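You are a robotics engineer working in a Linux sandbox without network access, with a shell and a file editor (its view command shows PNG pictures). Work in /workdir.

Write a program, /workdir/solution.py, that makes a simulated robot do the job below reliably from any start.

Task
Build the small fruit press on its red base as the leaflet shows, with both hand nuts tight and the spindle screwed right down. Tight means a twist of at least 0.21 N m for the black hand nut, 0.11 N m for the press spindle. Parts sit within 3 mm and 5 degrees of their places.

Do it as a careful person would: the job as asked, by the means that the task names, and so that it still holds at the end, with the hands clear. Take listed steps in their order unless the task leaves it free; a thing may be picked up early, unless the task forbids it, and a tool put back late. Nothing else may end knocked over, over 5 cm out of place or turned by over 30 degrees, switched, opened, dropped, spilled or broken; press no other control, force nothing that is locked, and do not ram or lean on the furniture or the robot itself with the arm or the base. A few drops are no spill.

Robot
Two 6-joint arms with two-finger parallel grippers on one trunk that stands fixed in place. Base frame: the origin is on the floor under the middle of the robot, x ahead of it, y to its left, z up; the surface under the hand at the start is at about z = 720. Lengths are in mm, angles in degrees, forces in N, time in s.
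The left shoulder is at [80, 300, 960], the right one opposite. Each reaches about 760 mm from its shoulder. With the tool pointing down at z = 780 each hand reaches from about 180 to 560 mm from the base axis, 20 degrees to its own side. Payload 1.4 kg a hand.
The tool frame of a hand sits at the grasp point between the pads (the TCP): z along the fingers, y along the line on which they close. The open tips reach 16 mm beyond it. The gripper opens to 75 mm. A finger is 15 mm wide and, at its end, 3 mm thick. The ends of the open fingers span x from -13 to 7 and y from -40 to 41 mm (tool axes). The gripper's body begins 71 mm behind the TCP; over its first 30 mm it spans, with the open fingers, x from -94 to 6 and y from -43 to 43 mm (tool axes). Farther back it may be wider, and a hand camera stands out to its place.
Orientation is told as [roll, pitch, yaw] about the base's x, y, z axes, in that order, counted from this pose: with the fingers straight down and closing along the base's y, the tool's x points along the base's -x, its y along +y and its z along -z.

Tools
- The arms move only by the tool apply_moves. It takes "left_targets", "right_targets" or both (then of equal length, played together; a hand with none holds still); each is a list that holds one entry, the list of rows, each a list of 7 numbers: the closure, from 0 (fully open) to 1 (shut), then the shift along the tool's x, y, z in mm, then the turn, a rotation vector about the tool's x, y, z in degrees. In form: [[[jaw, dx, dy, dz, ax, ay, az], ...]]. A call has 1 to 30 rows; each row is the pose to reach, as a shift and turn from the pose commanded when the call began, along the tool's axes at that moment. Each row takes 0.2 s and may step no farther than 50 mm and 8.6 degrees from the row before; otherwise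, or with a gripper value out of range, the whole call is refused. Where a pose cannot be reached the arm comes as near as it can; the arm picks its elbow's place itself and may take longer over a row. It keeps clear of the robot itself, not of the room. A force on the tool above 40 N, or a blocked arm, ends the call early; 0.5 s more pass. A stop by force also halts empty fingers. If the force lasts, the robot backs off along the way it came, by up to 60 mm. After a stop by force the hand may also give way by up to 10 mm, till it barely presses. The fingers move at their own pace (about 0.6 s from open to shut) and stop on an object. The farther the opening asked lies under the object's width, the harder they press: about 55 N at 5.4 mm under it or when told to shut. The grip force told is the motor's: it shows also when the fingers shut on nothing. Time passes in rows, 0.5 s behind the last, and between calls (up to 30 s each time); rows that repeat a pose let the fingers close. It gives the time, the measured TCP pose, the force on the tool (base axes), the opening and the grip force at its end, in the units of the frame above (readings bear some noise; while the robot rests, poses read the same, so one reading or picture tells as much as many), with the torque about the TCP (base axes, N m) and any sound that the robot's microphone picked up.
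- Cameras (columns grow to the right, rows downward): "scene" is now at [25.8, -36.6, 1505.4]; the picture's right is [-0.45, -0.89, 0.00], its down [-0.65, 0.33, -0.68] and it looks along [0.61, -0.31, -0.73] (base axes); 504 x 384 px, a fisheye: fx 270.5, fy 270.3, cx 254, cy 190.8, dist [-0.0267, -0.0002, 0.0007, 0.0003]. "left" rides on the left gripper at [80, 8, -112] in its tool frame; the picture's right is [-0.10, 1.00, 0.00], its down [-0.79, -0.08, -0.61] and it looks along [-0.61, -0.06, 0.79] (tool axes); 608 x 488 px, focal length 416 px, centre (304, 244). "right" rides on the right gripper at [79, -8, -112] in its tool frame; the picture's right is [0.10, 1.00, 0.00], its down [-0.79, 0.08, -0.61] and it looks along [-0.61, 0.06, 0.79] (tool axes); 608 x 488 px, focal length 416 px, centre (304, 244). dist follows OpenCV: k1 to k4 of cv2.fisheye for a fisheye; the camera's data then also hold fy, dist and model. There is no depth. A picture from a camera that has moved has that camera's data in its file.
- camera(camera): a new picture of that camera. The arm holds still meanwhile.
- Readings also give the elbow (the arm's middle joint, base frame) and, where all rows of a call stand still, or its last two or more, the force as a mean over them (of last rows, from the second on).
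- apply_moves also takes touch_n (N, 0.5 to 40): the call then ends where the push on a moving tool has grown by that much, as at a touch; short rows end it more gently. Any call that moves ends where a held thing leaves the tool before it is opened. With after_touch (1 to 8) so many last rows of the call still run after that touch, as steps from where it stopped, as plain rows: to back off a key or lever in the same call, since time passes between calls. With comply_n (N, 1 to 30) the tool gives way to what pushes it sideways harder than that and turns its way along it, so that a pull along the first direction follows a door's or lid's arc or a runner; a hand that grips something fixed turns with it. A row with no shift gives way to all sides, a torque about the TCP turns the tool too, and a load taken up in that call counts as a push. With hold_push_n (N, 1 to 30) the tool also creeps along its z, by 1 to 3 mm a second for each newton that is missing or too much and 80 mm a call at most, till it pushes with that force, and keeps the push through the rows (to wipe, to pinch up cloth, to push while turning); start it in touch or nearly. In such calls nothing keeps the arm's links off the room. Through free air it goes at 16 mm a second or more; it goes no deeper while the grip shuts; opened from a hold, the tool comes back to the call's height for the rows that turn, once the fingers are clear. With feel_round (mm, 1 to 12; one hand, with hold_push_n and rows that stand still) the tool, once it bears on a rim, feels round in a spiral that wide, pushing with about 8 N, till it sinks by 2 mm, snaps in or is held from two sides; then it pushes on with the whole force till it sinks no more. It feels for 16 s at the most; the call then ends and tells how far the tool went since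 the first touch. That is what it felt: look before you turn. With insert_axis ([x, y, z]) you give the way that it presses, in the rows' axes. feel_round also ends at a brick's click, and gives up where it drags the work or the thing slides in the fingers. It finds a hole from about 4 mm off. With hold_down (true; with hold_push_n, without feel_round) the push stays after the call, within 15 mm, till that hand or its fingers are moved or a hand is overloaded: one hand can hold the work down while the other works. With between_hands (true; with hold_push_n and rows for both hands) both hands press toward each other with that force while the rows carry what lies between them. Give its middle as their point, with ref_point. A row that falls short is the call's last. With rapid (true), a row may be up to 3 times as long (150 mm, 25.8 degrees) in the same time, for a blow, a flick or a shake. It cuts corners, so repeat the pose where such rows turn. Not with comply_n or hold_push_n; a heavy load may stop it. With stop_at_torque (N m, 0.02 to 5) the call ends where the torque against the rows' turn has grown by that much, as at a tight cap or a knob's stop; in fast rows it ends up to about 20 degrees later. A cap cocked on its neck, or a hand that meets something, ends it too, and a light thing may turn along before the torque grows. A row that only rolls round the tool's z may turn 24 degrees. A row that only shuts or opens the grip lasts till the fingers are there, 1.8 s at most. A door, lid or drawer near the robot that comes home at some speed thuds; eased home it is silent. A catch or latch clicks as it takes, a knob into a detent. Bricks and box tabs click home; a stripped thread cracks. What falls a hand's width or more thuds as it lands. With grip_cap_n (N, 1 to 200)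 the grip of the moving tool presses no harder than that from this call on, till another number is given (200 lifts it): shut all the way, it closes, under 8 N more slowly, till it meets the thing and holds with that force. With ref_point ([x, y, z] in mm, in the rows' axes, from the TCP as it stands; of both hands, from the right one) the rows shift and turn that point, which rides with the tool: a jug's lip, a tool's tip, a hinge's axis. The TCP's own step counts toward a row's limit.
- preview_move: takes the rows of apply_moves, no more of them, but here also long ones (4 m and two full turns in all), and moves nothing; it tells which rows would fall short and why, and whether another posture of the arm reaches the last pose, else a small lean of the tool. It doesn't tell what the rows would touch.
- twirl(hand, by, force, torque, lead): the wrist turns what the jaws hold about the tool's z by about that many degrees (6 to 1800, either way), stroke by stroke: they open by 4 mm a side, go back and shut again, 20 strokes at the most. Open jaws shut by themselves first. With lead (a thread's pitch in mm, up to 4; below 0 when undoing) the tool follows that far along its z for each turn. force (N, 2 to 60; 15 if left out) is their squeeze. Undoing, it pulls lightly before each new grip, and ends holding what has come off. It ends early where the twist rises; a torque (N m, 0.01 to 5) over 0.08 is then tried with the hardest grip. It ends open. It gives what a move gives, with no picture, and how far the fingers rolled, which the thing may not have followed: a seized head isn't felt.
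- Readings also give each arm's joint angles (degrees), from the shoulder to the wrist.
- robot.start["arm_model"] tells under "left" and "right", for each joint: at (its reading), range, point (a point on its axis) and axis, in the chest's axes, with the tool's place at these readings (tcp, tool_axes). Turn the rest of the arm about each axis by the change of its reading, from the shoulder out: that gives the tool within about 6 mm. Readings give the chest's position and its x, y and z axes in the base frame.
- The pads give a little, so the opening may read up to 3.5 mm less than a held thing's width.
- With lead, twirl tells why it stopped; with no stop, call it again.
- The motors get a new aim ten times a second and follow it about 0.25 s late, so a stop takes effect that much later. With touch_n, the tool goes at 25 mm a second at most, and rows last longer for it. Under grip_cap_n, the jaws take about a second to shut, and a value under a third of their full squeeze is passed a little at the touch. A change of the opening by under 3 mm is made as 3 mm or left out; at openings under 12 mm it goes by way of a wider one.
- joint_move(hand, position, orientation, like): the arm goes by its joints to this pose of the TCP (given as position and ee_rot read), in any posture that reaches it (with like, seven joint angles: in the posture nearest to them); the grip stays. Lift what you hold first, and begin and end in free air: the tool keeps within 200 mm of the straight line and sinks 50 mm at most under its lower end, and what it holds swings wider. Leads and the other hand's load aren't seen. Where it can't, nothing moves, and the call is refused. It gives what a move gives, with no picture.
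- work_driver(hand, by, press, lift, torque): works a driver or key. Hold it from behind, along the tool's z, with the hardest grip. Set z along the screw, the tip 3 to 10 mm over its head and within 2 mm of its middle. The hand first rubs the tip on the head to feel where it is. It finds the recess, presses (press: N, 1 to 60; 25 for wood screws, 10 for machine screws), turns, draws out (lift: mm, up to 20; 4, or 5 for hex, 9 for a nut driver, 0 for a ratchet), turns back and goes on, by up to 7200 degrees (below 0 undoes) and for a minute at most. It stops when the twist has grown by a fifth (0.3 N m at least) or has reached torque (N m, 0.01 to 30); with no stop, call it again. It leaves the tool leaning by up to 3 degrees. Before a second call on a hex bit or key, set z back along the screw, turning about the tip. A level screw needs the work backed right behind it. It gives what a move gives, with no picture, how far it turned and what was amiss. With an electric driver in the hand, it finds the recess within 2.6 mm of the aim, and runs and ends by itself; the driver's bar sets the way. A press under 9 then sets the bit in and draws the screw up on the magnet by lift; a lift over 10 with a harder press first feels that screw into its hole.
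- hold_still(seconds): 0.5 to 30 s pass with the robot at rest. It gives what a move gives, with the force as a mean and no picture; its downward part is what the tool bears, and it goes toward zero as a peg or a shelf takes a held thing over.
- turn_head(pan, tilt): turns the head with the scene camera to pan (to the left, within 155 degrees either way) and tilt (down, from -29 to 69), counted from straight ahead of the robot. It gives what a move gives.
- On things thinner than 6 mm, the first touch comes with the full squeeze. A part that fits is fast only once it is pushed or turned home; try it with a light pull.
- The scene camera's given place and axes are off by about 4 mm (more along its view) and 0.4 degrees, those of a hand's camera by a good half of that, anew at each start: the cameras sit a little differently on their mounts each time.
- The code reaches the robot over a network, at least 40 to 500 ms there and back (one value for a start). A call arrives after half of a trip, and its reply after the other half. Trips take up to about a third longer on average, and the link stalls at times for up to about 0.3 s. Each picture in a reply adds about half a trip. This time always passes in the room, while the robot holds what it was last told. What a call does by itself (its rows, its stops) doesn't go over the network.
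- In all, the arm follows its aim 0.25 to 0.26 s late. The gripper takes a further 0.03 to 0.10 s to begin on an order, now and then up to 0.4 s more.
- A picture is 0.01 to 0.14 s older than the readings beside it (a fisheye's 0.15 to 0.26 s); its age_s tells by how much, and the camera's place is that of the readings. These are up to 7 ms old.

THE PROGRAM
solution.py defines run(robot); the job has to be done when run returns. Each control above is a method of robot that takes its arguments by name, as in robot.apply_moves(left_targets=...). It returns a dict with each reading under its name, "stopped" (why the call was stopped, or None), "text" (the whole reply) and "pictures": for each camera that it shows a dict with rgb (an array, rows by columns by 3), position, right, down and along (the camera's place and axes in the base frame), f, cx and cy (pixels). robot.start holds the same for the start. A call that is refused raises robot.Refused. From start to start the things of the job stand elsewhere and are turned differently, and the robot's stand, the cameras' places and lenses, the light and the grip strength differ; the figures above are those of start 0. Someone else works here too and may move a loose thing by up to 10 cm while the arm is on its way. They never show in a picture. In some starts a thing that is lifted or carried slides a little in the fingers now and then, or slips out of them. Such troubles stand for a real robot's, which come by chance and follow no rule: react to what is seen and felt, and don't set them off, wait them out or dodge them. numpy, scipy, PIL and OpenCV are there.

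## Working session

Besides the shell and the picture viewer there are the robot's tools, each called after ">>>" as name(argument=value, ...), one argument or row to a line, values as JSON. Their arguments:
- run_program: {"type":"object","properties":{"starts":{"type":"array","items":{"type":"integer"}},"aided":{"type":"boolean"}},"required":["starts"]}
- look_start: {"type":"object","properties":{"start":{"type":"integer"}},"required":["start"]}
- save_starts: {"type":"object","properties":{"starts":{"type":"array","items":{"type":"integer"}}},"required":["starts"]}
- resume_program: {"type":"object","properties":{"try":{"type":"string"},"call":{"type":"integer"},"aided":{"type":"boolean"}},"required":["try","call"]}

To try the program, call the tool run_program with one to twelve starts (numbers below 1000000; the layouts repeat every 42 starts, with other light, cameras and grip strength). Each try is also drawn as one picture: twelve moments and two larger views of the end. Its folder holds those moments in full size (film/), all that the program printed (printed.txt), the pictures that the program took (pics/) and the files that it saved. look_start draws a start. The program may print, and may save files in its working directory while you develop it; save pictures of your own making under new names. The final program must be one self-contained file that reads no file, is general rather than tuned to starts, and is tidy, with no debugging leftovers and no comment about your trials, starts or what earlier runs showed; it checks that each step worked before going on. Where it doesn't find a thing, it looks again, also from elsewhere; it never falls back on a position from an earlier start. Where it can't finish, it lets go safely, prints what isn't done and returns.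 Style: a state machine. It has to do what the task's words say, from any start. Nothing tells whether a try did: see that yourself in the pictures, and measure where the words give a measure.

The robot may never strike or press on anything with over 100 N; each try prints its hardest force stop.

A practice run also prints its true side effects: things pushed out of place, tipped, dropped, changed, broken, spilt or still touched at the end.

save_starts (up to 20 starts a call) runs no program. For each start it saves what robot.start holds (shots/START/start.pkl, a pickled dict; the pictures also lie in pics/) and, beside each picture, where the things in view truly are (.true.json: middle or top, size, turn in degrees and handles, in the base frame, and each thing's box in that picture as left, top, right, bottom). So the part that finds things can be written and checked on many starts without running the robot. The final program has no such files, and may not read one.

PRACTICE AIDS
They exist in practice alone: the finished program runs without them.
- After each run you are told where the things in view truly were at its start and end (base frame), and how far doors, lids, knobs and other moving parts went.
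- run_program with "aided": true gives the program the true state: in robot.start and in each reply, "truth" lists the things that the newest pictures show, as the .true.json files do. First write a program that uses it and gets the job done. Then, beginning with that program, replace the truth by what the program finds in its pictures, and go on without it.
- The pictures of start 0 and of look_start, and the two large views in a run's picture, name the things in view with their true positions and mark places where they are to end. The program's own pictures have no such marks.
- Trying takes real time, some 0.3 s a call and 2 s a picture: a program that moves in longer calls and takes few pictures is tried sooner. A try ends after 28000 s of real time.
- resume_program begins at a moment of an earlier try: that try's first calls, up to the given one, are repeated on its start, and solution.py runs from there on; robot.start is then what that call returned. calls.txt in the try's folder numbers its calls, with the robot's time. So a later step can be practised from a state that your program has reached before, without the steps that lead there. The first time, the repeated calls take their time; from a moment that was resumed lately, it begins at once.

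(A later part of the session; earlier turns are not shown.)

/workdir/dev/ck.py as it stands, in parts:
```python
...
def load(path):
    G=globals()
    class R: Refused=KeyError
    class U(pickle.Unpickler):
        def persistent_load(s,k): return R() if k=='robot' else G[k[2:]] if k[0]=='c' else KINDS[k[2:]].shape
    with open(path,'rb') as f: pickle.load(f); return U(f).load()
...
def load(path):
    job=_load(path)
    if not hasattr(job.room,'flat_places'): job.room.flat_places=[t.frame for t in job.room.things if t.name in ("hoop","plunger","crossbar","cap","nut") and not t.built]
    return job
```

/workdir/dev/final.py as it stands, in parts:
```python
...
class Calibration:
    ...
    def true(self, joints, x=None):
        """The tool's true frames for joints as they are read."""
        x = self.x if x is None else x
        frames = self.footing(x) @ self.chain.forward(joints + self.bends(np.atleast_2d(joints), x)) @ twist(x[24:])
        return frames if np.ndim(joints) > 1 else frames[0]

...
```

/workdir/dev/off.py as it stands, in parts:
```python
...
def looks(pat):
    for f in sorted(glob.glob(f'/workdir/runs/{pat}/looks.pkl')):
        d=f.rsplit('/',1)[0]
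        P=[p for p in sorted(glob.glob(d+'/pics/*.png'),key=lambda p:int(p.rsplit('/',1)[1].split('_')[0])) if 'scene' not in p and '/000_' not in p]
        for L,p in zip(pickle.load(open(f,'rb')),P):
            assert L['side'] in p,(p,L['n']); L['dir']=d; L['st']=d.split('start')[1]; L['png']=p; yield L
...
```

View /workdir/dev/m.png

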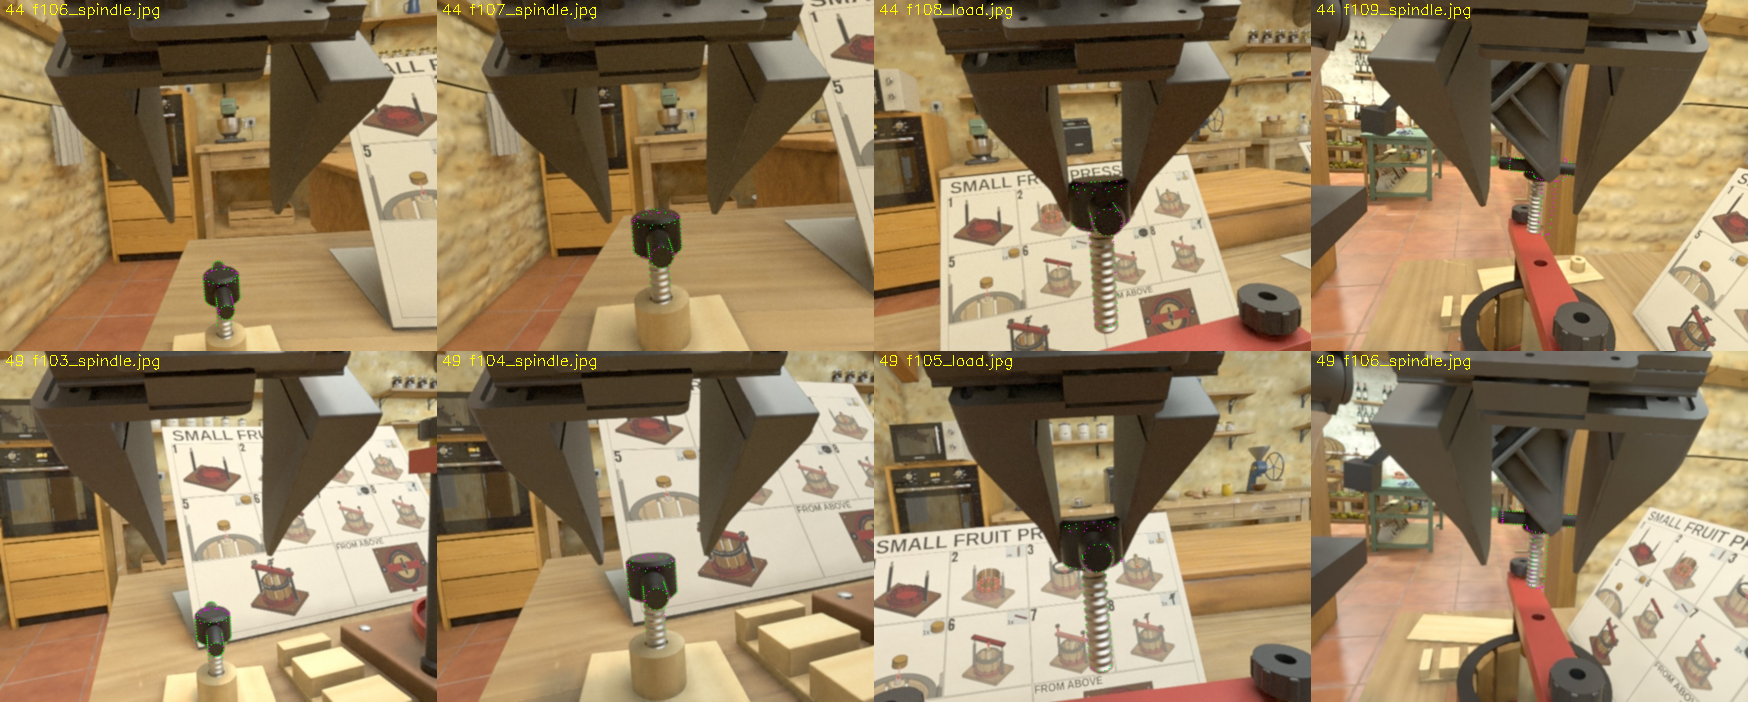

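```bash
cd /workdir; for f in runs/03[12478]*/log.txt; do if grep -q 'MOVE spindle' $f; then echo "$(echo $f | cut -d/ -f2) $(awk '/MOVE spindle/{p=1} p' $f | grep -E 'MOVE|fit spindle|landed|load spindle' | awk '{ $1=""; print}' | sed 's/  */ /g; s/fit spindle/F/; s/load spindle/L/; s/landed.*/X/; s/MOVE spindle//; s/op .*//' | tr -d '\n' | cut -c1-420)"; fi; done; cat dev/q3.py dev/off.py
```

```text
031_start17   left 8.7 28 35 [555.29 234.49 725.44] [477.61 -60.71 890.3 ] 70.0 F [ 0.95 -0.82 -0.3 -0.11 -0.33 -0.63] [65] [0.82] F [-0.29 0.73 0.27 0.01 0.03 -0.02] [58] [0.76] L [ 0.72 -0.2 -0.27 0.11 -1.97 -0.07] [47] [0.7] wide [ 0.5 -0.31 0.03 0.05 -2.52 -0.07] [51] [0.77]  X L [ 1.16 -0.04 -0.85 0.13 -1.78 -0.09] [52] [0.76] wide [ 0.72 -0.23 -0.31 0.07 -2.43 -0.09] [50] [0.75]  X
032_start19   left 7.4 28 40 [566.63 210.23 725.32] [481.7 -61.43 890.3 ] 80.0 F [ 1.18 -1.47 -0.31 -0.06 -0.36 -0.02] [60] [0.77] F [-0.6 1.24 0.49 0.02 -0.07 0.04] [51] [0.69] L [-0.18 -0.46 0.27 0.16 -2.76 -0.11] [46] [0.72]  X L [-1.64 -0.28 -0.24 0.19 2.22 -0.1 ] [49] [0.72]  X L [-1.38 -0.31 -0.88 0.06 2.67 -0.08] [51] [0.77]  X
032_start23   left 7.66 28 35 [561.81 247.87 725.01] [477.26 -51.54 890.3 ] 60.0 F [ 2.61 0.98 -1.74 0.13 -0.26 0.42] [60] [0.76] F [ 0.41 -1.5 0.32 -0.14 -0.01 -0.61] [46] [0.61]  left 7.67 28 35 [561.9 248.34 725.16] [477.26 -51.54 890.3 ] 60.0 F [ 1.78 -0.31 -1.11 -0.2 -0.4 0.2 ] [60] [0.74] F [ 0.85 -0.76 -0.15 -0.02 0.07 0. ] [55] [0.72] L [-0.57 0.08 -0.32 -0.07 0.08 0.07] [46] [0.7]  X
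032_start29   left 7.53 28 35 [545.25 249.91 726.09] [475.75 -57.41 890.3 ] 60.0 F [-1.26 -0.96 0.02 -0.13 -0.34 -0.4 ] [71] [0.89] F [ 0.35 -0.2 0.01 -0.05 -0.02 0.08] [56] [0.74] L [-0.06 -0.21 -0.71 -0.05 1.01 -0.01] [51] [0.77]  X
032_start30   left 7.66 28 35 [623.55 256.79 725.84] [475.69 -56.2 890.3 ] 60.0 F [-0.12 0.54 -0.43 0.02 -0.27 1.6 ] [64] [0.81] F [-0.2 0.35 -0.27 0.08 0.01 0.13] [57] [0.75] L [-0.14 0.08 -0.82 -0.08 -5.83 0.07] [52] [0.84]  L [ 0. 0.07 -0.3 0.03 0.53 -0.02] [51] [0.82]   left 7.63 28 35 [619.59 258.58 725.14] [475.69 -56.2 890.3 ] 60.0 F [-4.33 -0.42 0.58 -0.05 -0.42 -0.1 ] [69] [0.86] F [-0.12 0.93 -0.22 0.05 -0.07 0.05] [56
034_start31   left 5.3 (28, 40) [526.81 238.66 725.47] 0.0 [495.93 -56.29 890.3 ] 60.0 F [ 0.44 -0.64 0.38 -0.26 -0.32 -0.05] [67] [0.82] F [-0.38 -0.58 -0.59 0.04 -0.06 -0.46] [51] [0.69] L [ 1.06 -0.06 0.43 0.21 -2.85 -0.07] [50] [0.74]  X L [ 0.52 -0. -0.51 0.2 -1.77 -0.05] [51] [0.75]  L [-1.41 -0.39 -1.25 -0.3 1.76 0.02] [50] [0.77]  L [ 0.29 0.03 -0.69 0.16 -1.47 -0.04] [53] [0.78]   left 5.3 (28, 40) [516.13 239.84 725.47
034_start32   left 7.29 (28, 40) [548.85 207.54 725.26] 0.0 [477.13 -67.77 890.3 ] 80.0 F [ 1.23 0.67 -0.05 -0.01 -0.36 -0.26] [62] [0.82] F [-0.59 -0.75 0.17 0.04 -0.01 -0.22] [50] [0.68] L [-1.14 -0.29 -0.72 0.16 2.47 0. ] [51] [0.76]  X
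034_start33   left 7.69 (28, 35) [610.02 230.87 725.81] 0.0 [480.32 -54.57 890.3 ] 60.0 F [-0.85 0.07 0.19 0.01 -0.35 -2.87] [68] [0.89] F [ 0.4 -0.44 -0.51 -0.07 -0.01 -0.09] [59] [0.78] L [ 0.39 -0.29 -0.31 -0.1 -3.01 -0.04] [49] [0.75]  X L [ 0.46 0.14 -0.62 -0.04 0.17 -0.04] [52] [0.79]  X
034_start34   left 8.66 (28, 35) [566.08 256.3 725.64] 0.0 [479.67 -59.52 890.3 ] 70.0 F [-0.84 1.85 0.07 0.2 -0.29 0.22] [68] [0.85] F [ 0.37 -0.73 0.05 -0.07 -0.02 -0.2 ] [54] [0.71] L [ 0.32 -0.17 -0.28 -0.14 -1.92 0. ] [52] [0.79]  X
034_start35   left 7.7 (28, 35) [664.52 213.72 725.91] 0.0 [476.91 -61.77 890.3 ] 60.0 F [ 0.14 -0.4 -0.76 0.07 -0.39 -0.8 ] [64] [0.8] F [ 0. 0.39 -0.14 -0.04 -0.04 -0.88] [52] [0.68] L [ 4.98 0.03 4.45 0.05 -2.32 -0.14] [59] [0.82]  X L [ 0.39 0.02 -0.83 -0.03 0.05 -0.09] [55] [0.74]  X L [-0.25 0.06 -0.55 0.01 0.15 -0.06] [59] [0.82]  X L [-0.21 0.09 -0.84 0.01 0.5 -0.03] [60] [0.85]  X L [-0.18 0. -0.88 -0.06 0.61 -0.06] [59
034_start36   left 7.28 (28, 40) [598.15 219.91 725.39] 0.0 [480.24 -57.86 890.3 ] 80.0 F [ 1.31 0.11 -0.69 -0.16 -0.16 -0.25] [59] [0.76] F [ 0.07 0.17 0.21 0.01 0. -0.69] [49] [0.65] L [ 1.01 0.07 0.58 -0.18 -2.81 -0.01] [45] [0.68]  X L [ 1.96 0.08 0.39 -0.33 0.66 0.1 ] [50] [0.71]  X
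037_start62   left 4.97 (28, 45) [481.54 239.71 725.52] 0.0 [466.72 -54.42 890.3 ] final F [ 1.59 -1.36 -0.64 -0.13 -0.24 -0.8 ] [56] [0.73] F [-0.39 0.59 0.97 0.01 -0.01 0.44] [54] [0.68] L [0.99 0.02 0.69 0.07 3.68 0.01] [48] [0.72]  F [-1.42 0.54 0.21 0.05 -0.05 0.04] [56] [0.86] X
037_start64   left 6.6 (28, 45) [611.48 244.42 725.16] 0.0 [476.74 -47.95 890.3 ] final F [ 1.93 -0.2 -0.56 0.02 -0.25 0.01] [56] [0.73] F [-0.33 0.8 0.63 -0.03 -0.05 -0.98] [55] [0.72] L [-7.29 0.08 -7.21 0.07 7.54 -0.05] [38] [0.79]  L [-11.22 -0.3 -9.24 -0.09 -8.58 0.08] [43] [0.74]  L [13.92 0.28 15.64 0.04 8.53 -0.05] [45] [0.78]   left 6.15 (28, 45) [617.53 245.68 725.16] 0.0 [476.74 -47.95 890.3 ] final F [ -1.34 -14.48 -
037_start66   left 7.77 (28, 40) [662.02 212.04 725.78] 0.0 [467.59 -66.48 890.3 ] final F [ 0.15 0.21 0.15 -0.2 -0.35 0.39] [66] [0.8] F [ 0.4 -0.16 -0.45 0.11 -0.01 0.03] [53] [0.72] L [-0.64 -0.13 -1.4 -0. -3.13 -0.12] [53] [0.8]  F [-0.77 -0.57 -1.08 0.07 0.63 -0.06] [40] [0.58] X
037_start69   left 5.31 (28, 45) [641.53 233.66 725.44] 0.0 [479.8 -56.56 890.3 ] final F [ 0.23 0.34 -0.12 -0. -0.23 0.05] [56] [0.73] F [ 0.27 0.2 0.02 -0.03 -0.02 -0.89] [54] [0.7] L [-0.71 -0.46 -0.1 0.13 2.13 -0.16] [53] [0.75]  F [-0.93 0.6 -1.34 -0.1 -1.09 0.09] [51] [0.85] X
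037_start70   left 6.61 (28, 45) [505.2 239.01 725.33] 0.0 [472.48 -54.03 890.3 ] final F [ 2.76 0.07 -1.22 -0.05 -0.18 -0.32] [54] [0.71] F [-0.74 -0.31 0.61 0.02 -0.04 1.08] [51] [0.67] L [-1.57 -0.11 -0.76 -0. 1.95 0.01] [42] [0.75]  F [ 0.21 0.13 -1.76 -0.01 -0.39 0.06] [39] [0.67] X
037_start79   left 6.65 (28, 45) [662.46 252.61 725.63] 0.0 [475.3 -56.88 890.3 ] final F [-0.38 0.11 -0.1 0.05 -0.24 -0.52] [57] [0.74] F [ 0.07 0.31 -0.13 -0.08 -0.02 -0.73] [57] [0.75] L [-7.58 0.06 -6.44 0.05 5.07 -0.04] [49] [0.84]  L [ 2.68 -0. 2.22 0. 1.29 0. ] [46] [0.79]  F [ 3.04 -1.18 -1.02 0.16 0.21 0.01] [23] [0.49] X L [ 7.71 -0.05 4.53 -0.08 -8.28 -0.06] [56] [0.81]  X
037_start80   left 6.61 (28, 45) [576.02 234.1 725.6 ] 0.0 [478.88 -64.11 890.3 ] final F [ 0.56 -0.43 0.34 -0.05 -0.13 -0.17] [59] [0.74] F [-0.1 0.12 0.03 -0.07 -0.04 0.88] [57] [0.73] L [ 1.03 -0.09 -1.42 0.18 -3.14 -0.14] [54] [0.75]  F [-1.11 0.82 1.19 -0.07 0.4 -0.05] [42] [0.66] X
038_start42   left 5.64 (28, 45) [578.99 233.28 725.67] 0.0 [472.01 -66.42 890.3 ] final F [ 4.15 1.09 -1.22 -0.02 -0.47 0.13] [71] [0.72] F [-0.4 0.37 0.89 0.01 -0.15 -0.14] [63] [0.69] L [-1.44 -0.14 -1.18 -0.12 0.33 0.03] [73] [0.87]  L [-1.33 -0.12 -1.37 -0.1 0.35 0.02] [67] [0.8]  F [-0.59 0.77 1.07 -0.03 0.14 -0. ] [38] [0.58] X
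038_start44   left 4.86 (28, 45) [657.79 243.41 726.02] 0.0 [482.42 -56.28 890.3 ] final F [ 5.41 -1.55 -3.4 0.03 -0.64 0.85] [66] [0.67] F [-0.99 0.91 0.85 -0.06 -0.1 -0.29] [67] [0.73] L [ 0.68 -0.31 1.85 -0.18 0.56 0.03] [50] [0.58]  F [ 1.27 0.92 2.45 -0.03 0.29 -0.09] [34] [0.49] X L [-1.67 -0.19 -0.02 -0. -0.69 -0.01] [48] [0.59]  X L [-1.44 -0.22 -0.08 -0.03 -0.89 -0.05] [53] [0.65]  X L [-2.36 -0.4 -0.01 -0.07 0.44 0.04]
038_start45   left 6.2 (28, 45) [585.64 225.72 725.74] 0.0 [480.03 -55.74 890.3 ] final F [ 3.35 0.11 -1.93 -0.06 -0.38 0.02] [72] [0.72] F [ 0.47 -0.79 0.27 -0.16 0.06 0.23] [67] [0.74] L [ 0.1 -0.21 -1.17 0.43 0.1 -0.15] [64] [0.75]  F [-3.6 1.09 0.08 -0.02 0.26 0.03] [52] [0.85] X
038_start46   left 4.19 (28, 45) [552.18 211.41 726.07] 0.0 [471.58 -54.25 890.3 ] final F [ 4.29 -0.34 -2.55 -0.05 -0.49 -0.04] [68] [0.69] F [-0.56 0.01 0.87 0. -0.18 0.2 ] [68] [0.75] L [ 4.09 -0.41 3.7 0.21 0.23 -0.11] [59] [0.66]  F [-0.01 -0.1 -0.89 -0.02 0.04 -0.01] [26] [0.32] X L [-0.4 0.24 -1.17 -0.03 4.57 0. ] [53] [0.72]  X L [-0.03 0.01 -0.25 -0.01 0.14 -0.01] [52] [0.7]  X
038_start48   left 7.54 (28, 40) [578.22 248.85 725.99] 0.0 [480.01 -54.67 890.3 ] final F [ 3.28 0.96 -2.27 0.12 -0.32 0. ] [75] [0.76] F [ 0.12 -0.18 0.81 0.03 -0.2 0.01] [62] [0.66] L [ 0.36 0.08 -0.17 -0.31 0.47 0.12] [61] [0.69]  F [-1.45 0.51 1.51 -0.05 0.25 0.01] [61] [0.82] X
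038_start49   left 4.44 (28, 45) [516.62 214.83 726.01] 0.0 [469.88 -59.03 890.3 ] final F [ 8.78 -0.88 -4.81 -0.01 -0.68 -0.26] [71] [0.72] F [-0.9 0.64 1.47 0.02 0.18 0.25] [60] [0.67] L [ 0.46 -0.58 -0.45 0.24 1.55 -0.16] [49] [0.63]  F [-1.52 1.2 2.35 -0.14 -0.46 0.05] [37] [0.52] X L [ 0.45 -0.44 -0.65 0.27 1.93 -0.2 ] [53] [0.72]  X L [ 0.91 -0.53 -0.24 0.18 3.11 -0.12] [44] [0.61]  X L [ 0.17 0.25 -0.04 -0.1 -0.51 0.07] [
# look_at_load against truth: q3.py kinds pattern [perturb]
from off import *
import core,time
class Mock:
    def __init__(s,L):
        s.L=L; s.calibration=s; s.mount=L['mount']; s.tool=L['tool']; s.opening=L['opening']; s.as_taken=s.in_hand=L['as_taken']
        s.grip=s; s.frame=inv(L.get('first',L['as_taken']))
        s.load=Thing(L['load'],SH[L['load']],np.eye(4))
    def screens(s,ig): return screens_of(s.L,s.tool@s.mount,lambda n,b,l:l)
core.SHOW=lambda *a:0
info=[]
core.LOG=lambda *a: info.append(a)
def est(L,v,prior=None):
    m=Mock(L)
    if prior is not None: m.as_taken=prior
    look_at_load(m,v); return m.in_hand,[a for a in info if a[0]=='  load'][-1]
if __name__=='__main__':
  kinds=sys.argv[1].split(','); dice=np.random.default_rng(1); R={}; t0=time.time(); k=0
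  for L in looks(sys.argv[2]):
    if L['load'] not in kinds: continue
    k+=1
    if L['load']=='stave' and len(sys.argv)>3 and k%4: continue
    v=viewof(L); h,lg=est(L,v); name=L['load']
    base=[t[1] for t in L['things'] if t[0]=='base'][0]; off=np.r_[(475,-58)-base[:2,3],0]
    T=[t for t in L['truth'] if KIND.get(t['name'])==name]; c=carry(L['tool']@h,Z*MID[name])+off
    if len(sys.argv)>3:
        if lg[4][0]<0.7: continue
        way=unit(L['tool'][2,:3]*(1,0,1)); s=dice.uniform(-1,1)*(20 if name in('stave','plunger') else 5); tip=dice.uniform(-15,15)
        prior=pose(s*way)@pose(9*Z)@twist((0,0,0,0,tip,0))@pose(-9*Z)@h
        h2,l2=est(L,v,prior); e=untwist(h2@inv(h)); bad=np.linalg.norm(e[:3])>2.5 or np.linalg.norm(e[3:])>3
        R.setdefault(name,[]).append(bad)
        if bad and len(sys.argv)>4: print(L['dir'][-12:],L['f'],name,'s %.0f tip %.0f'%(s,tip),e,lg[3],lg[4],l2[3],l2[4])
    elif T:
        t=min(T,key=lambda t:np.linalg.norm(t['centre']-c)); d=t['centre']-c; dt=min(t['tilt'],180-t['tilt'])-lean_of(L['tool']@h)
        bad=np.linalg.norm(d)>6 or abs(dt)>3; R.setdefault(name,[]).append(bad)
        if bad: print(L['dir'][-12:],L['f'],name,d.round(),'tilt',t['tilt'],'est %.0f'%lean_of(L['tool']@h),lg[2].round(),lg[3],lg[4])
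  print({n:(sum(b),len(b)) for n,b in R.items()},int(time.time()-t0),'s')
from core import *
import json
def SHOW(*a): pass
KIND={'oak stave':'stave','iron hoop':'hoop','wooden plunger':'plunger','brass thrust cap':'cap','black hand nut':'nut','red crossbar':'crossbar','press spindle':'spindle'}
MID={'stave':50,'hoop':10,'plunger':69.5,'cap':7,'crossbar':9,'nut':10,'spindle':37}
SH={k:v.shape for k,v in KINDS.items()}; SH.update(base=make_base(),rack=make_rack(),holder=make_holder())
def pic(d,n,side):
    f=f'{d}/pics/{n:03d}_{side}'; j=json.load(open(f+'.json')); rgb=cv2.imread(f+'.png')[...,::-1]
    return rgb,j
def looks(pat):
    for f in sorted(glob.glob(f'/workdir/runs/{pat}/looks.pkl')):
        d=f.rsplit('/',1)[0]
        P=[p for p in sorted(glob.glob(d+'/pics/*.png'),key=lambda p:int(p.rsplit('/',1)[1].split('_')[0])) if 'scene' not in p and '/000_' not in p]
        for L,p in zip(pickle.load(open(f,'rb')),P):
            assert L['side'] in p,(p,L['n']); L['dir']=d; L['st']=d.split('start')[1]; L['png']=p; yield L
def viewof(L): return mkview(cv2.imread(L['png'])[...,::-1])
def screens_of(L,eye,skip,load=None):
    hand=inv(L['mount']); S=[(make_gripper(L['opening']),hand,1.5)]
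    for n,fr,built,isload in L['things']:
        if n in SH and not skip(n,built,isload): S.append((SH[n],hand@L['as_taken'] if isload else inv(eye)@fr,1.5))
    return S
```

```bash
cd /workdir; python3 - <<'E'
import json,glob
for f in sorted(glob.glob('shots/1[0-5]/pics/*scene.true.json'))[:6]:
    T=json.load(open(f)); T=T if isinstance(T,list) else T.get('things',T)
    for t in T:
        if 'spindle' in t['name'] or 'nut' in t['name']: print({k:v for k,v in t.items() if k!='box'})
E
cat > dev/zz.py <<'E'
import sys,cv2,numpy as np
# zz.py cols scale half run_start:fN:cx:cy ... raw crop (coords in the upright 608x488 picture)
from off import *
cols,sc,half=int(sys.argv[1]),float(sys.argv[2]),int(sys.argv[3]); ims=[]
for a in sys.argv[4:]:
    r,n,cx,cy=a.split(':'); run,st=r.split('_')
    L=[L for L in looks(f'{run}_start{st}') if L['f']==int(n)][-1]
    im=cv2.imread(L['png'])[::-1,::-1]; cx,cy=int(cx),int(cy); im=im[max(cy-half,0):cy+half,cx-half//2-10:cx+half//2+10]
    im=(255*(im/255)**0.55).astype('u1'); ims.append(cv2.resize(im,(int((half+20)*sc),int(2*half*sc)),interpolation=cv2.INTER_CUBIC))
while len(ims)%cols: ims.append(ims[0]*0)
cv2.imwrite('/workdir/dev/m.png',np.vstack([np.hstack(ims[i:i+cols]) for i in range(0,len(ims),cols)]))
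E
cd dev; python3 zz.py 4 4 100 038_44:107:305:365 038_44:108:315:350 038_44:109:310:270 038_49:106:310:270
```

```text
{'name': 'black hand nut', 'centre': [395.0, 215.0, 736.0], 'size': [32.0, 32.0, 20.0], 'yaw': -80.0, 'tilt': 0, 'foot_top_z': [726.0, 746.0]}
{'name': 'black hand nut', 'centre': [448.0, 248.0, 736.0], 'size': [32.0, 32.0, 20.0], 'yaw': -80.0, 'tilt': 0, 'foot_top_z': [726.0, 746.0]}
{'name': 'black hand nut', 'centre': [494.0, 225.0, 736.0], 'size': [32.0, 32.0, 20.0], 'yaw': -92.0, 'tilt': 0, 'foot_top_z': [726.0, 746.0]}
{'name': 'black hand nut', 'centre': [553.0, 247.0, 736.0], 'size': [32.0, 32.0, 20.0], 'yaw': -92.0, 'tilt': 0, 'foot_top_z': [726.0, 746.0]}
{'name': 'black hand nut', 'centre': [428.0, 209.0, 736.0], 'size': [32.0, 32.0, 20.0], 'yaw': -79.0, 'tilt': 0, 'foot_top_z': [726.0, 746.0]}
{'name': 'black hand nut', 'centre': [480.0, 244.0, 736.0], 'size': [32.0, 32.0, 20.0], 'yaw': -79.0, 'tilt': 0, 'foot_top_z': [726.0, 746.0]}
{'name': 'black hand nut', 'centre': [427.0, 207.0, 736.0], 'size': [32.0, 32.0, 20.0], 'yaw': -92.0, 'tilt': 0, 'foot_top_z': [726.0, 746.0]}
{'name': 'black hand nut', 'centre': [486.0, 229.0, 736.0], 'size': [32.0, 32.0, 20.0], 'yaw': -92.0, 'tilt': 0, 'foot_top_z': [726.0, 746.0]}
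{'name': 'black hand nut', 'centre': [537.0, 213.0, 736.0], 'size': [32.0, 32.0, 20.0], 'yaw': -90.0, 'tilt': 0, 'foot_top_z': [726.0, 746.0]}
{'name': 'black hand nut', 'centre': [595.0, 237.0, 736.0], 'size': [32.0, 32.0, 20.0], 'yaw': -90.0, 'tilt': 0, 'foot_top_z': [726.0, 746.0]}
{'name': 'black hand nut', 'centre': [517.0, 241.0, 736.0], 'size': [32.0, 32.0, 20.0], 'yaw': -91.0, 'tilt': 0, 'foot_top_z': [726.0, 746.0]}
{'name': 'black hand nut', 'centre': [575.0, 264.0, 736.0], 'size': [32.0, 32.0, 20.0], 'yaw': -91.0, 'tilt': 0, 'foot_top_z': [726.0, 746.0]}
{'name': 'press spindle', 'centre': [646.0, 251.0, 763.0], 'size': [28.0, 72.0, 74.0], 'yaw': -91.0, 'tilt': 0, 'foot_top_z': [726.0, 800.0]}
```

View /workdir/dev/m.png

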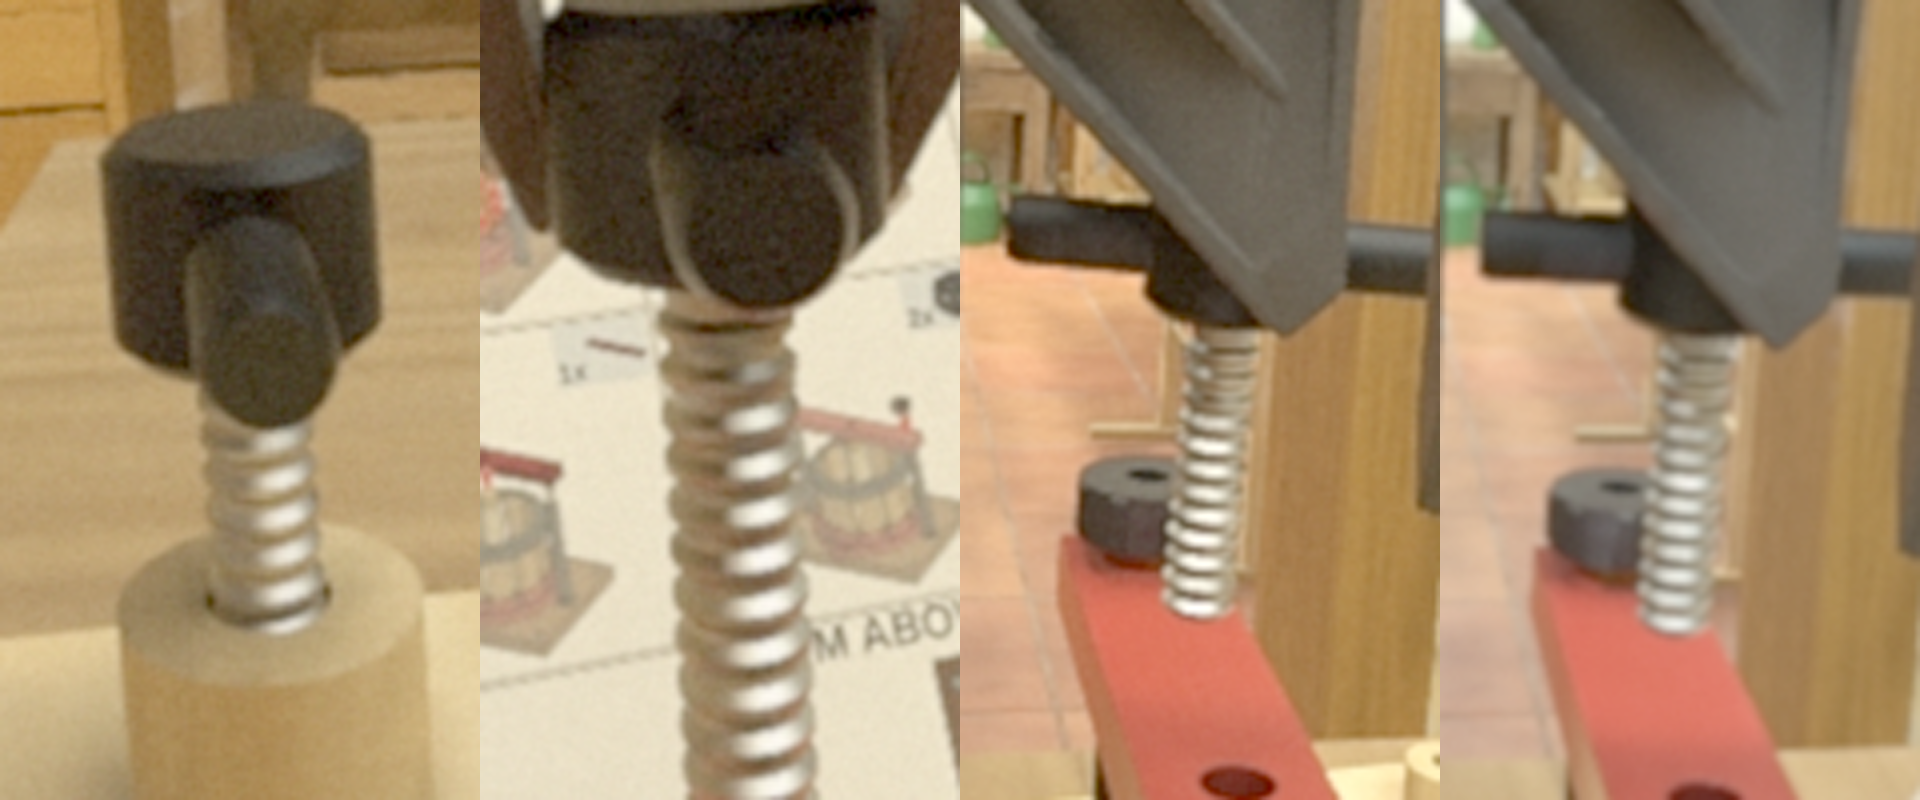

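```bash
cd /workdir; awk '/MOVE spindle/{p=1} p' runs/038_start49/log.txt | grep -v -E 'route|crank|STATE|-> f' | cut -c1-130 | sed -n '8,75p'; tail -150 runs/038_start49/calls.txt | head -3
```

```text
1849   hover [-2.56 -3.24 53.11 -0.14  1.79  0.11]
1856   base right [-1.21 -0.4  -0.28  0.04 -0.18 -0.03] [ 5 99] [0.62 0.95]
1856   fit spindle [-1.52  1.2   2.35 -0.14 -0.46  0.05] [37] [0.52]
1864    creep [-1.16  1.8  19.71] [ 0.8 -1.2  2. ]
1865    creep [-1.16  1.87 19.61] [ 0.  -1.2  1.8]
1865   landed [0. 0.] [-1.16  1.87 19.61 -0.42 -0.14 -0.23] [ 0.  -1.2  1.8]
1875   load spindle [ 0.45 -0.44 -0.65  0.27  1.93 -0.2 ] [53] [0.72] op 27.0
1882    creep [ 0.54  1.42 20.17] [ 4.  -6.6  3.3]
1883    creep [ 0.53  1.39 19.67] [ 0.8 -1.9  2.7]
1883   landed [0. 0.] [ 0.53  1.39 19.67 -0.12 -0.14 -0.02] [ 0.8 -1.9  2.7]
1891   load spindle [ 0.91 -0.53 -0.24  0.18  3.11 -0.12] [44] [0.61] op 27.0
1891 SLID
1898    creep [ 1.17 -0.71  8.21] [ 1.3 -1.7 -0.2]
1900    creep [ 1.53 -0.91  8.  ] [ 1.9 -2.1  2. ]
1901    creep [ 1.46 -1.22  8.12] [ 2.5 -1.1  2.3]
1901   landed [-0.2 -0.4] [ 1.26 -1.62  8.12 -0.38 -0.75 -0.  ] [ 2.5 -1.1  2.3]
1907    creep [ 5.74 -1.76 15.97] [-0.7 -0.5 -3.7]
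1907   turned 6.32 pulled [ 5.74 -1.76 15.97  0.78 -1.42 -0.14] [-0.7 -0.5 -3.7]
1918   load spindle [ 0.17  0.25 -0.04 -0.1  -0.51  0.07] [41] [0.57] op 27.0
1925    creep [-2.42  3.24 19.36] [ 1.1 -1.9  0.8]
1926    creep [-3.56  4.35 19.28] [ 0.9 -0.4  1.8]
1926   landed [0.4 0.6] [-3.16  4.95 19.28  0.18 -0.37  0.13] [ 0.9 -0.4  1.8]
1935   load spindle [ 0.26  0.25 -0.55 -0.08 -0.65  0.07] [42] [0.59] op 27.0
1942    creep [-1.94  1.31 19.45] [ 1.3 -0.6  1.3]
1943    creep [-1.8   1.26 19.01] [-4.7  5.3 -2.1]
1943   landed [-0.8  0.4] [-2.6   1.66 19.01 -0.03 -0.4   0.05] [-4.7  5.3 -2.1]
1951   load spindle [-0.5   0.37 -2.36 -0.12 -0.18  0.05] [37] [0.53] op 26.6
1958    creep [-0.37 -0.24 13.32] [ 2.2 -3.6  2.6]
1960    creep [-0.24 -0.08 12.91] [ 0.  -0.6  1.3]
1960   landed [ 0.8 -0.4] [ 0.56 -0.48 12.91 -0.41 -0.33  0.25] [ 0.  -0.6  1.3]
1965    creep [ 2.04 -1.78 21.06] [ 6.  -4.  -0.3]
1965   turned 11.59 pulled [ 2.04 -1.78 21.06  0.32 -0.84  0.28] [ 6.  -4.  -0.3]
1976   load spindle [ 0.02 -0.05 -0.79 -0.09 -1.12  0.01] [43] [0.58] op 26.6
1983    creep [ 1.44 -0.6  12.43] [ 1.7 -2.2  1.1]
1984    creep [ 1.76 -0.39 12.25] [ 0.1 -2.1  3.5]
1984   landed [-0.6 -0.8] [ 1.16 -1.19 12.25 -0.41 -0.68  0.28] [ 0.1 -2.1  3.5]
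1990    creep [ 5.25  1.42 26.66] [-1.8  1.5 -3.3]
1990   turned 11.07 pulled [ 5.25  1.42 26.66  0.93 -1.45  0.21] [-1.8  1.5 -3.3]
2000   load spindle [-0.14 -0.11 -1.26  0.17 -0.23 -0.09] [44] [0.61] op 26.6
2005    creep [-1.99  1.53 23.8 ] [ 1.8 -3.   2.1]
2007    creep [-1.96  1.64 23.73] [ 0.4 -1.4  2. ]
2007   landed [-0.2  1. ] [-2.16  2.64 23.73 -0.24 -0.29 -0.06] [ 0.4 -1.4  2. ]
2015   load spindle [-0.24 -0.17 -1.52  0.03 -0.1  -0.07] [42] [0.58] op 26.6
2022    creep [-0.32 -0.54 12.63] [ 1.3 -1.9  1.1]
2024    creep [-0.19 -0.7  12.67] [ 1.8 -2.6  1.9]
2024   landed [ 0.4 -1. ] [ 0.21 -1.7  12.67 -0.45 -0.45 -0.08] [ 1.8 -2.6  1.9]
2030    creep [ 4.3  -2.5  13.19] [ 0.  -0.1 -7.9]
2032    creep [ 4.05 -2.39 13.25] [ 0.7 -0.8 -8. ]
2033    creep [ 3.71 -2.21 13.14] [-0.4 -0.6 -6.9]
2033   turned 10.36 pulled [ 3.71 -2.21 13.14 -0.06 -0.16  0.32] [-0.4 -0.6 -6.9]
2044   base right [-0.52  0.49  0.52 -0.08 -0.07  0.11] [18 70] [1.   0.88]
2046   gauge spindle [ 0.98  0.74 -1.13 99.16] [83] [0.75] h 10.77
2092   push 4 0.8 [-24.86   3.56   4.28] [-0.1 -4.7  0.8] 0.11
2094   push 7 6.6 [-24.19   6.01   4.58] [-1.9 -7.5 -0.3] 0.18
2096   push 10 12.01 [-23.42   8.22   4.92] [ -3.5 -10.5  -1.4] 0.26
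2103   base right [-0.    0.82  0.89 -0.14 -0.01  0.04] [18 76] [1.  0.9]
2105   gauge spindle [  1.15   0.85   0.58 130.56] [76] [0.8] h 0.59
2105 CHECKPOINT s0 call 968 t 1842.9
2109 END 0 []
820 1605.2 s apply_moves
821 1606.0 s apply_moves
822 1606.8 s apply_moves
```

```bash
cd /workdir; for f in runs/03[12478]*/log.txt; do echo "$(echo $f | cut -d/ -f2 | sed s/_start/_/) $(grep -E 'MOVE (nut|spindle)|landed|turned' $f | python3 -c "
import sys,re
o=''
for l in sys.stdin:
    n=[float(x) for x in re.findall(r'-?\d+\.\d*',l)]
    if 'MOVE' in l: o+=' | '+l.split()[2][0]+l.split()[3][0]+' '
    elif 'landed' in l: o+=' %.0f'%n[4]
    else: o+=('+' if n[3]<n[0]+5 else '-')
print(o)")"; done | grep '|'
```

```text
031_17  | nl  8+ | nl  7+ | sl  23 11+
032_19  | nl  8+ | nr  11+ | sl  22 23 12+
032_23  | nl  8+ | nl  9+ | sl  | sl  8+
032_24  | nl  9+ | nl  7+
032_29  | nl  | nl  9+ | nr  9+ | sl  13+
032_30  | nl  9+ | nl  8+ | sl  | sl  23 9+
034_31  | nr  9- 7+ | nl  8+ | sl  25 | sl  | sl  | sl  | sl  | sl 
034_32  | nl  8+ | nr  8+ | sl  11+
034_33  | nl  8+ | nl  8+ | sl  24 12+
034_34  | nl  11- 11 | nl  7+ | sl  11+
034_35  | nl  9+ | nl  10+ | sl  23 24 23 23 11+
034_36  | nl  8+ | nl  8+ | sl  21 9+
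034_38  | nl  9+ | nr  | nl  9- 6- 10-
037_62  | nl  8+ | nr  10+ | sl  9+
037_64  | nl  9+ | nl  | nr  10+ | sl  | sl  | sl  12+
037_66  | nl  10- 9+ | nl  | nr  10+ | sl  10+
037_69  | nl  8+ | nl  | nr  | nr  | nr  10+ | sl  10+
037_70  | nl  9+ | nr  9+ | sl  10+
037_73  | nl  4+
037_79  | nl  10+ | nl  | nr  9+ | sl  26 11+
037_80  | nl  9- 9+ | nl  | nr  | nr  10+ | sl  12+
038_42  | nl  10+ | nr  9+ | sl  10+
038_44  | nl  8+ | nl  | nr  8+ | sl  18 21 21 21 19 19 19 18 7+
038_45  | nl  10+ | nl  | nr  9- 8+ | sl  10+
038_46  | nl  8- 8- 7+ | nl  | nr  9+ | sl  16- 17 6+
038_48  | nl  8+ | nr  10+ | sl  11+
038_49  | nl  9- 9- 9+ | nr  8- 8- 8- 7+ | sl  20 20 8- 19 19 13- 12- 24 13+
```

```bash
cd /workdir; for s in 038_start49 038_start46 034_start38; do echo == $s; awk '/MOVE nut/{p=1} /MOVE spindle/{p=0} p' runs/$s/log.txt | grep -E 'MOVE|landed|turned|load nut|TEXT|HELD|gauge|fit nut' | cut -c1-135 | awk '/gauge/{g++; if(g>1) next} /MOVE/{g=0} {print}' | head -44; done
```

```text
== 038_start49
1102 MOVE nut left 14.72 (32, 30) [447.69 240.21 725.94] 0.0 [470.32  45.97 913.  ] final
1114   fit nut [ 3.91 -0.47 -2.71 -0.03 -0.15  0.  ] [62] [0.75]
1116   fit nut [-0.06 -0.35  0.19  0.04 -0.06  0.  ] [63] [0.75]
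1126   HELD [-4.42 -0.24  1.25] 0 est 0.68 op 30.7
1130   load nut [ 1.19 -0.03  0.05 -0.01  0.11  0.01] [48] [0.79] op 30.7
1135   HELD [-3.35 -0.22  0.73] 0 est 0.29 op 30.7
1140   load nut [ 1.28  0.01 -0.15 -0.03  0.41  0.01] [50] [0.82] op 30.7
1149   fit nut [-2.22  1.85  0.79 -0.01 -0.28  0.  ] [22] [0.67]
1158   landed [0. 0.] [ 0.23 -1.18  9.    0.08 -0.36 -0.11] [ 1.5 -0.2  4.6]
1163   turned 8.6 pulled [ 2.03 -4.07 14.82  0.01 -0.73  0.03] [ 0.1 -0.5 -1.2]
1169   HELD [-1.33 -3.49 -0.53] 0 est 0.47 op 30.7
1172   load nut [ 1.16  0.01  0.09  0.    0.14 -0.  ] [45] [0.74] op 30.7
1180   landed [0. 0.] [-0.62 -0.73  9.1   0.04 -0.14 -0.02] [0.4 0.8 1.6]
1186   turned 8.01 pulled [ 3.82 -0.22 23.68  0.5  -0.98 -0.18] [-0.5  0.4 -0.8]
1191   HELD [-1.88 -3.12  0.83] 0 est 0.39 op 30.7
1196   load nut [ 1.16 -0.12  0.02  0.01 -0.61  0.  ] [54] [0.87] op 30.7
1203   landed [-0.6 -0.8] [-0.66 -0.86  9.21 -0.07 -0.19  0.03] [0.  0.2 1.2]
1210   turned 7.14 pulled [-3.23  0.24  8.7   0.32  0.25  0.01] [ 1.2 -1.6 -2.1]
1219   gauge nut [ 1.7  -0.26  0.75 -0.  ] [67] [0.77] h 8.87
1448   TEXT 637 stopped in row 14 (left hand): the torque grew by the amount asked; the commanded pose is now the measured one
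1462 MOVE nut right 12.39 (32, 40) [386.32 227.14 725.67] 0.0 [ 469.43 -164.03  913.  ] final
1472   fit nut [ 0.31 -1.3  -1.88 -0.    0.32 -0.  ] [67] [0.78]
1475   fit nut [ 0.99  0.65 -0.41 -0.04 -0.02  0.  ] [65] [0.75]
1489   HELD [-0.88 -3.1  -3.24] 2 est 0.31 op 28.5
1492   load nut [ 3.48  0.03  2.76 -0.01 -1.43  0.  ] [51] [0.75] op 28.5
1500   fit nut [ 1.23 -0.66  0.3   0.02 -0.01 -0.  ] [15] [0.32]
1510   landed [0. 0.] [-0.52 -2.01  7.57 -0.27 -0.72  0.01] [-2.   0.8  1.5]
1515   turned 6.74 pulled [ 5.67  0.82 15.45  0.68 -1.71 -0.5 ] [ 0.2  0.5 -1. ]
1521   HELD [-1.8  -5.07 -0.28] 3 est 0.15 op 28.9
1523   load nut [ 0.71  0.41  0.33  0.04  1.62 -0.04] [54] [0.77] op 28.9
1530   landed [0. 0.] [ 0.07 -1.32  7.86 -0.02 -0.51  0.23] [-1.9  0.4  4. ]
1535   turned 7.15 pulled [ 5.3   2.71 17.83  0.8  -1.81 -0.51] [ 0.   0.  -1.1]
1540   HELD [-1.64 -5.63 -1.04] 4 est 0.53 op 28.9
1543   load nut [ 0.89  0.39  0.85  0.05  4.82 -0.05] [48] [0.68] op 28.9
1550   landed [-0.6 -0.8] [ 0.63 -1.55  8.33 -0.15 -0.61  0.19] [0.7 0.1 4.2]
1554   turned 7.41 pulled [ 2.73  0.15 15.5   0.73 -1.29 -0.5 ] [-0.3 -0.5 -1.5]
1559   HELD [-0.95 -4.03  0.06] 2 est 0.08 op 28.9
1562   load nut [ 0.01  0.06  0.13  0.07 -0.26 -0.04] [50] [0.7] op 28.9
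1570   landed [0.6 1. ] [ 3.49  1.43  6.92  0.05 -0.79  0.16] [-0.1 -1.   3.9]
1578   turned 6.03 pulled [ 2.46  0.88  7.74  0.16 -0.31 -0.08] [ 0.7  0.1 -7.1]
1586   gauge nut [ 0.99 -1.05  2.62  0.  ] [63] [0.77] h 9.35
1812   TEXT 802 stopped in row 11 (right hand): the torque grew by the amount asked; the commanded pose is now the measured one
== 038_start46
1638 MOVE nut left 14.72 (32, 30) [421.61 201.56 726.03] 0.0 [471.62  50.75 913.  ] final
1650   fit nut [0.2  0.08 0.11 0.02 0.19 0.  ] [71] [0.86]
1652   fit nut [ 0.98  0.36 -0.27 -0.07  0.07  0.  ] [66] [0.79]
1664   HELD [-4.44 -2.25 -0.51] 1 est 1.18 op 29.1
1669   load nut [ 2.65 -0.36  2.44  0.07 -0.62 -0.02] [46] [0.73] op 29.1
1680   fit nut [-1.48  1.76  0.68  0.01 -0.2  -0.  ] [33] [0.82]
1694   landed [0. 0.] [ 0.58 -1.04  7.94 -0.22 -0.33 -0.41] [ 1.3 -1.2  4.6]
1699   turned 7.24 pulled [ 6.78 -2.   14.42  0.5  -1.17 -0.09] [-0.1 -0.1 -1.9]
1708   HELD [-0.71 -0.33 -0.13] 1 est 0.9 op 29.1
1714   load nut [ 2.86 -0.12  1.75 -0.07  0.58  0.03] [45] [0.71] op 29.1
1724   landed [0. 0.] [ 0.59  0.22  8.47 -0.01 -0.21  0.26] [ 0.3 -1.3  4.4]
1730   turned 7.51 pulled [ 5.2  -1.09 20.07  0.63 -1.57  0.09] [ 0.3 -0.8 -0.7]
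1739   HELD [-0.08 -2.4  -0.2 ] 0 est 1.28 op 29.1
1743   load nut [ 1.63 -0.09  4.17  0.02 -1.07 -0.01] [47] [0.76] op 29.1
1752   landed [-0.6 -0.8] [-1.17 -1.48  6.98 -0.06 -0.48 -0.25] [-1.5  1.2  1.2]
1760   turned 5.18 pulled [-2.3  -0.94  6.5   0.19  0.38  0.09] [-0.3 -0.2 -4.7]
1769   gauge nut [ 1.24 -0.39  2.98  0.  ] [70] [0.8] h 8.91
1957   TEXT 860 stopped in row 14 (left hand): the torque grew by the amount asked; the commanded pose is now the measured one
1975 MOVE nut left 9.68 (32, 5) [479.89 224.74 726.31] 0.0 [362.18 214.19 725.76] shift
1980   fit nut [ 1.36 -0.44 -1.67 -0.04 -0.17  0.  ] [65] [0.87]
1982   fit nut [-0.18 -0.62 -0.45  0.    0.02  0.  ] [63] [0.84]
1992   HELD [-7.48  4.93  0.48] 0 est 1.58 op 28.8
1995   load nut [ 1.58 -0.28 13.17  0.02  4.68 -0.  ] [44] [0.73] op 28.8
2004 MOVE nut right 14.67 (32, 30) [357.52 216.7  725.76] 0.0 [ 471.55 -159.25  913.  ] final
2015   fit nut [-0.59  2.78 -2.22 -0.14  0.12  0.  ] [70] [0.85]
2017   fit nut [ 0.18 -0.6   1.41 -0.1   0.03  0.  ] [65] [0.77]
2030   HELD [ 0.65  0.64 -0.64] 0 est 0.44 op 29.1
2033   load nut [-0.37 -0.07  0.64  0.    0.13 -0.  ] [48] [0.81] op 29.1
2040   HELD [-0.83 -2.66  0.41] 0 est 0.13 op 29.1
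2043   load nut [-0.42 -0.02  0.74  0.01  0.   -0.01] [48] [0.81] op 29.1
2053   fit nut [-1.18 -0.39  0.05 -0.01  0.32  0.  ] [22] [0.71]
2064   landed [0. 0.] [-0.3  -1.04  8.58  0.11 -0.26 -0.57] [-1.4 -1.2  3.2]
2072   turned 7.3 pulled [ 1.49 -2.46 10.05 -0.67 -0.22  0.37] [-1.   0.  -5.4]
2082   gauge nut [ 0.34 -0.45  0.97  0.  ] [60] [0.81] h 9.54
2296   TEXT 1035 stopped in row 9 (right hand): the torque grew by the amount asked; the commanded pose is now the measured one
== 034_start38
1168 MOVE nut left 20.28 (32, 30) [496.12 250.   726.38] 0.0 [470.96  42.7  913.  ] 140.0
1181   fit nut [ 0.23 -0.3  -0.2   0.01  0.13 -0.  ] [68] [0.82]
1184   fit nut [ 0.58 -0.32 -0.3  -0.07  0.02  0.  ] [69] [0.82]
1195   HELD [0.17 0.97 0.11] 1 est 0.57 op 30.2
1197   load nut [-0.33  0.12  0.15 -0.01 -0.33  0.  ] [50] [0.82] op 30.2
1206   landed [0. 0.] [ 0.55  0.25  8.57 -0.16 -0.29 -0.23] [ 2.7 -2.1  2.9]
1219   turned 7.0 pulled [-2.19  0.41  8.59 -0.22  0.49 -0.51] [-10.4   3.9  -7.4]
1229   gauge nut [ 0.42 -0.52  1.33  0.  ] [67] [0.8] h 9.17
1476   TEXT 630 stopped in row 17 (left hand): the torque grew by the amount asked; the commanded pose is now the measured one
1494 MOVE nut right 16.87 (32, 45) [441.3  226.58 720.76] 0.0 [ 471.38 -167.3   913.  ] 140.0
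1505   fit nut [-0.76  1.85  2.95  0.07  0.29  0.  ] [67] [0.76]
1509   fit nut [-0.12  0.36  0.53  0.03 -0.02 -0.  ] [18] [0.2]
1513   TEXT 651 stops so far: 1, the hardest at 40 N
1513   TEXT 651 stopped in row 5 (right hand): the force on the tool passed its limit at 40 N (the readings are from after the stop); t
1514   TEXT 652 stops so far: 1, the hardest at 40 N
1515   TEXT 653 stops so far: 1, the hardest at 40 N
1516   TEXT 654 stops so far: 1, the hardest at 40 N
1518   TEXT 655 stops so far: 1, the hardest at 40 N
1520   TEXT 656 stops so far: 1, the hardest at 40 N
1523   TEXT 657 stops so far: 2, the hardest at 41 N
1523   TEXT 657 stopped in row 4 (right hand): the force on the tool passed its limit at 41 N (the readings are from after the stop); t
1524   TEXT 658 stops so far: 2, the hardest at 41 N
1526   TEXT 659 stops so far: 2, the hardest at 41 N
1528   TEXT 660 stops so far: 2, the hardest at 41 N
1530   TEXT 661 stops so far: 3, the hardest at 41 N
1530   TEXT 661 stopped in row 6 (right hand): the force on the tool passed its limit at 40 N (the readings are from after the stop); t
1531   TEXT 662 stops so far: 3, the hardest at 41 N
1532   TEXT 663 stops so far: 3, the hardest at 41 N
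1533   TEXT 664 stops so far: 3, the hardest at 41 N
1535   TEXT 665 stops so far: 4, the hardest at 41 N
1535   TEXT 665 stopped in row 6 (right hand): the force on the tool passed its limit at 40 N (the readings are from after the stop); t
1536   TEXT 666 stops so far: 4, the hardest at 41 N
1537   TEXT 667 stops so far: 4, the hardest at 41 N
1539   TEXT 668 stops so far: 4, the hardest at 41 N
1541   TEXT 669 stops so far: 4, the hardest at 41 N
1543   TEXT 670 stops so far: 4, the hardest at 41 N
1546   TEXT 671 stops so far: 5, the hardest at 52 N
1546   TEXT 671 stopped in row 4 (right hand): the force on the tool passed its limit at 52 N (the readings are from after the stop); t
1548   TEXT 672 stops so far: 5, the hardest at 52 N
1550   TEXT 673 stops so far: 5, the hardest at 52 N
1552   TEXT 674 stops so far: 5, the hardest at 52 N
1554   TEXT 675 stops so far: 6, the hardest at 52 N
1554   TEXT 675 stopped in row 5 (right hand): the force on the tool passed its limit at 42 N (the readings are from after the stop); t
1555   TEXT 676 stops so far: 6, the hardest at 52 N
```

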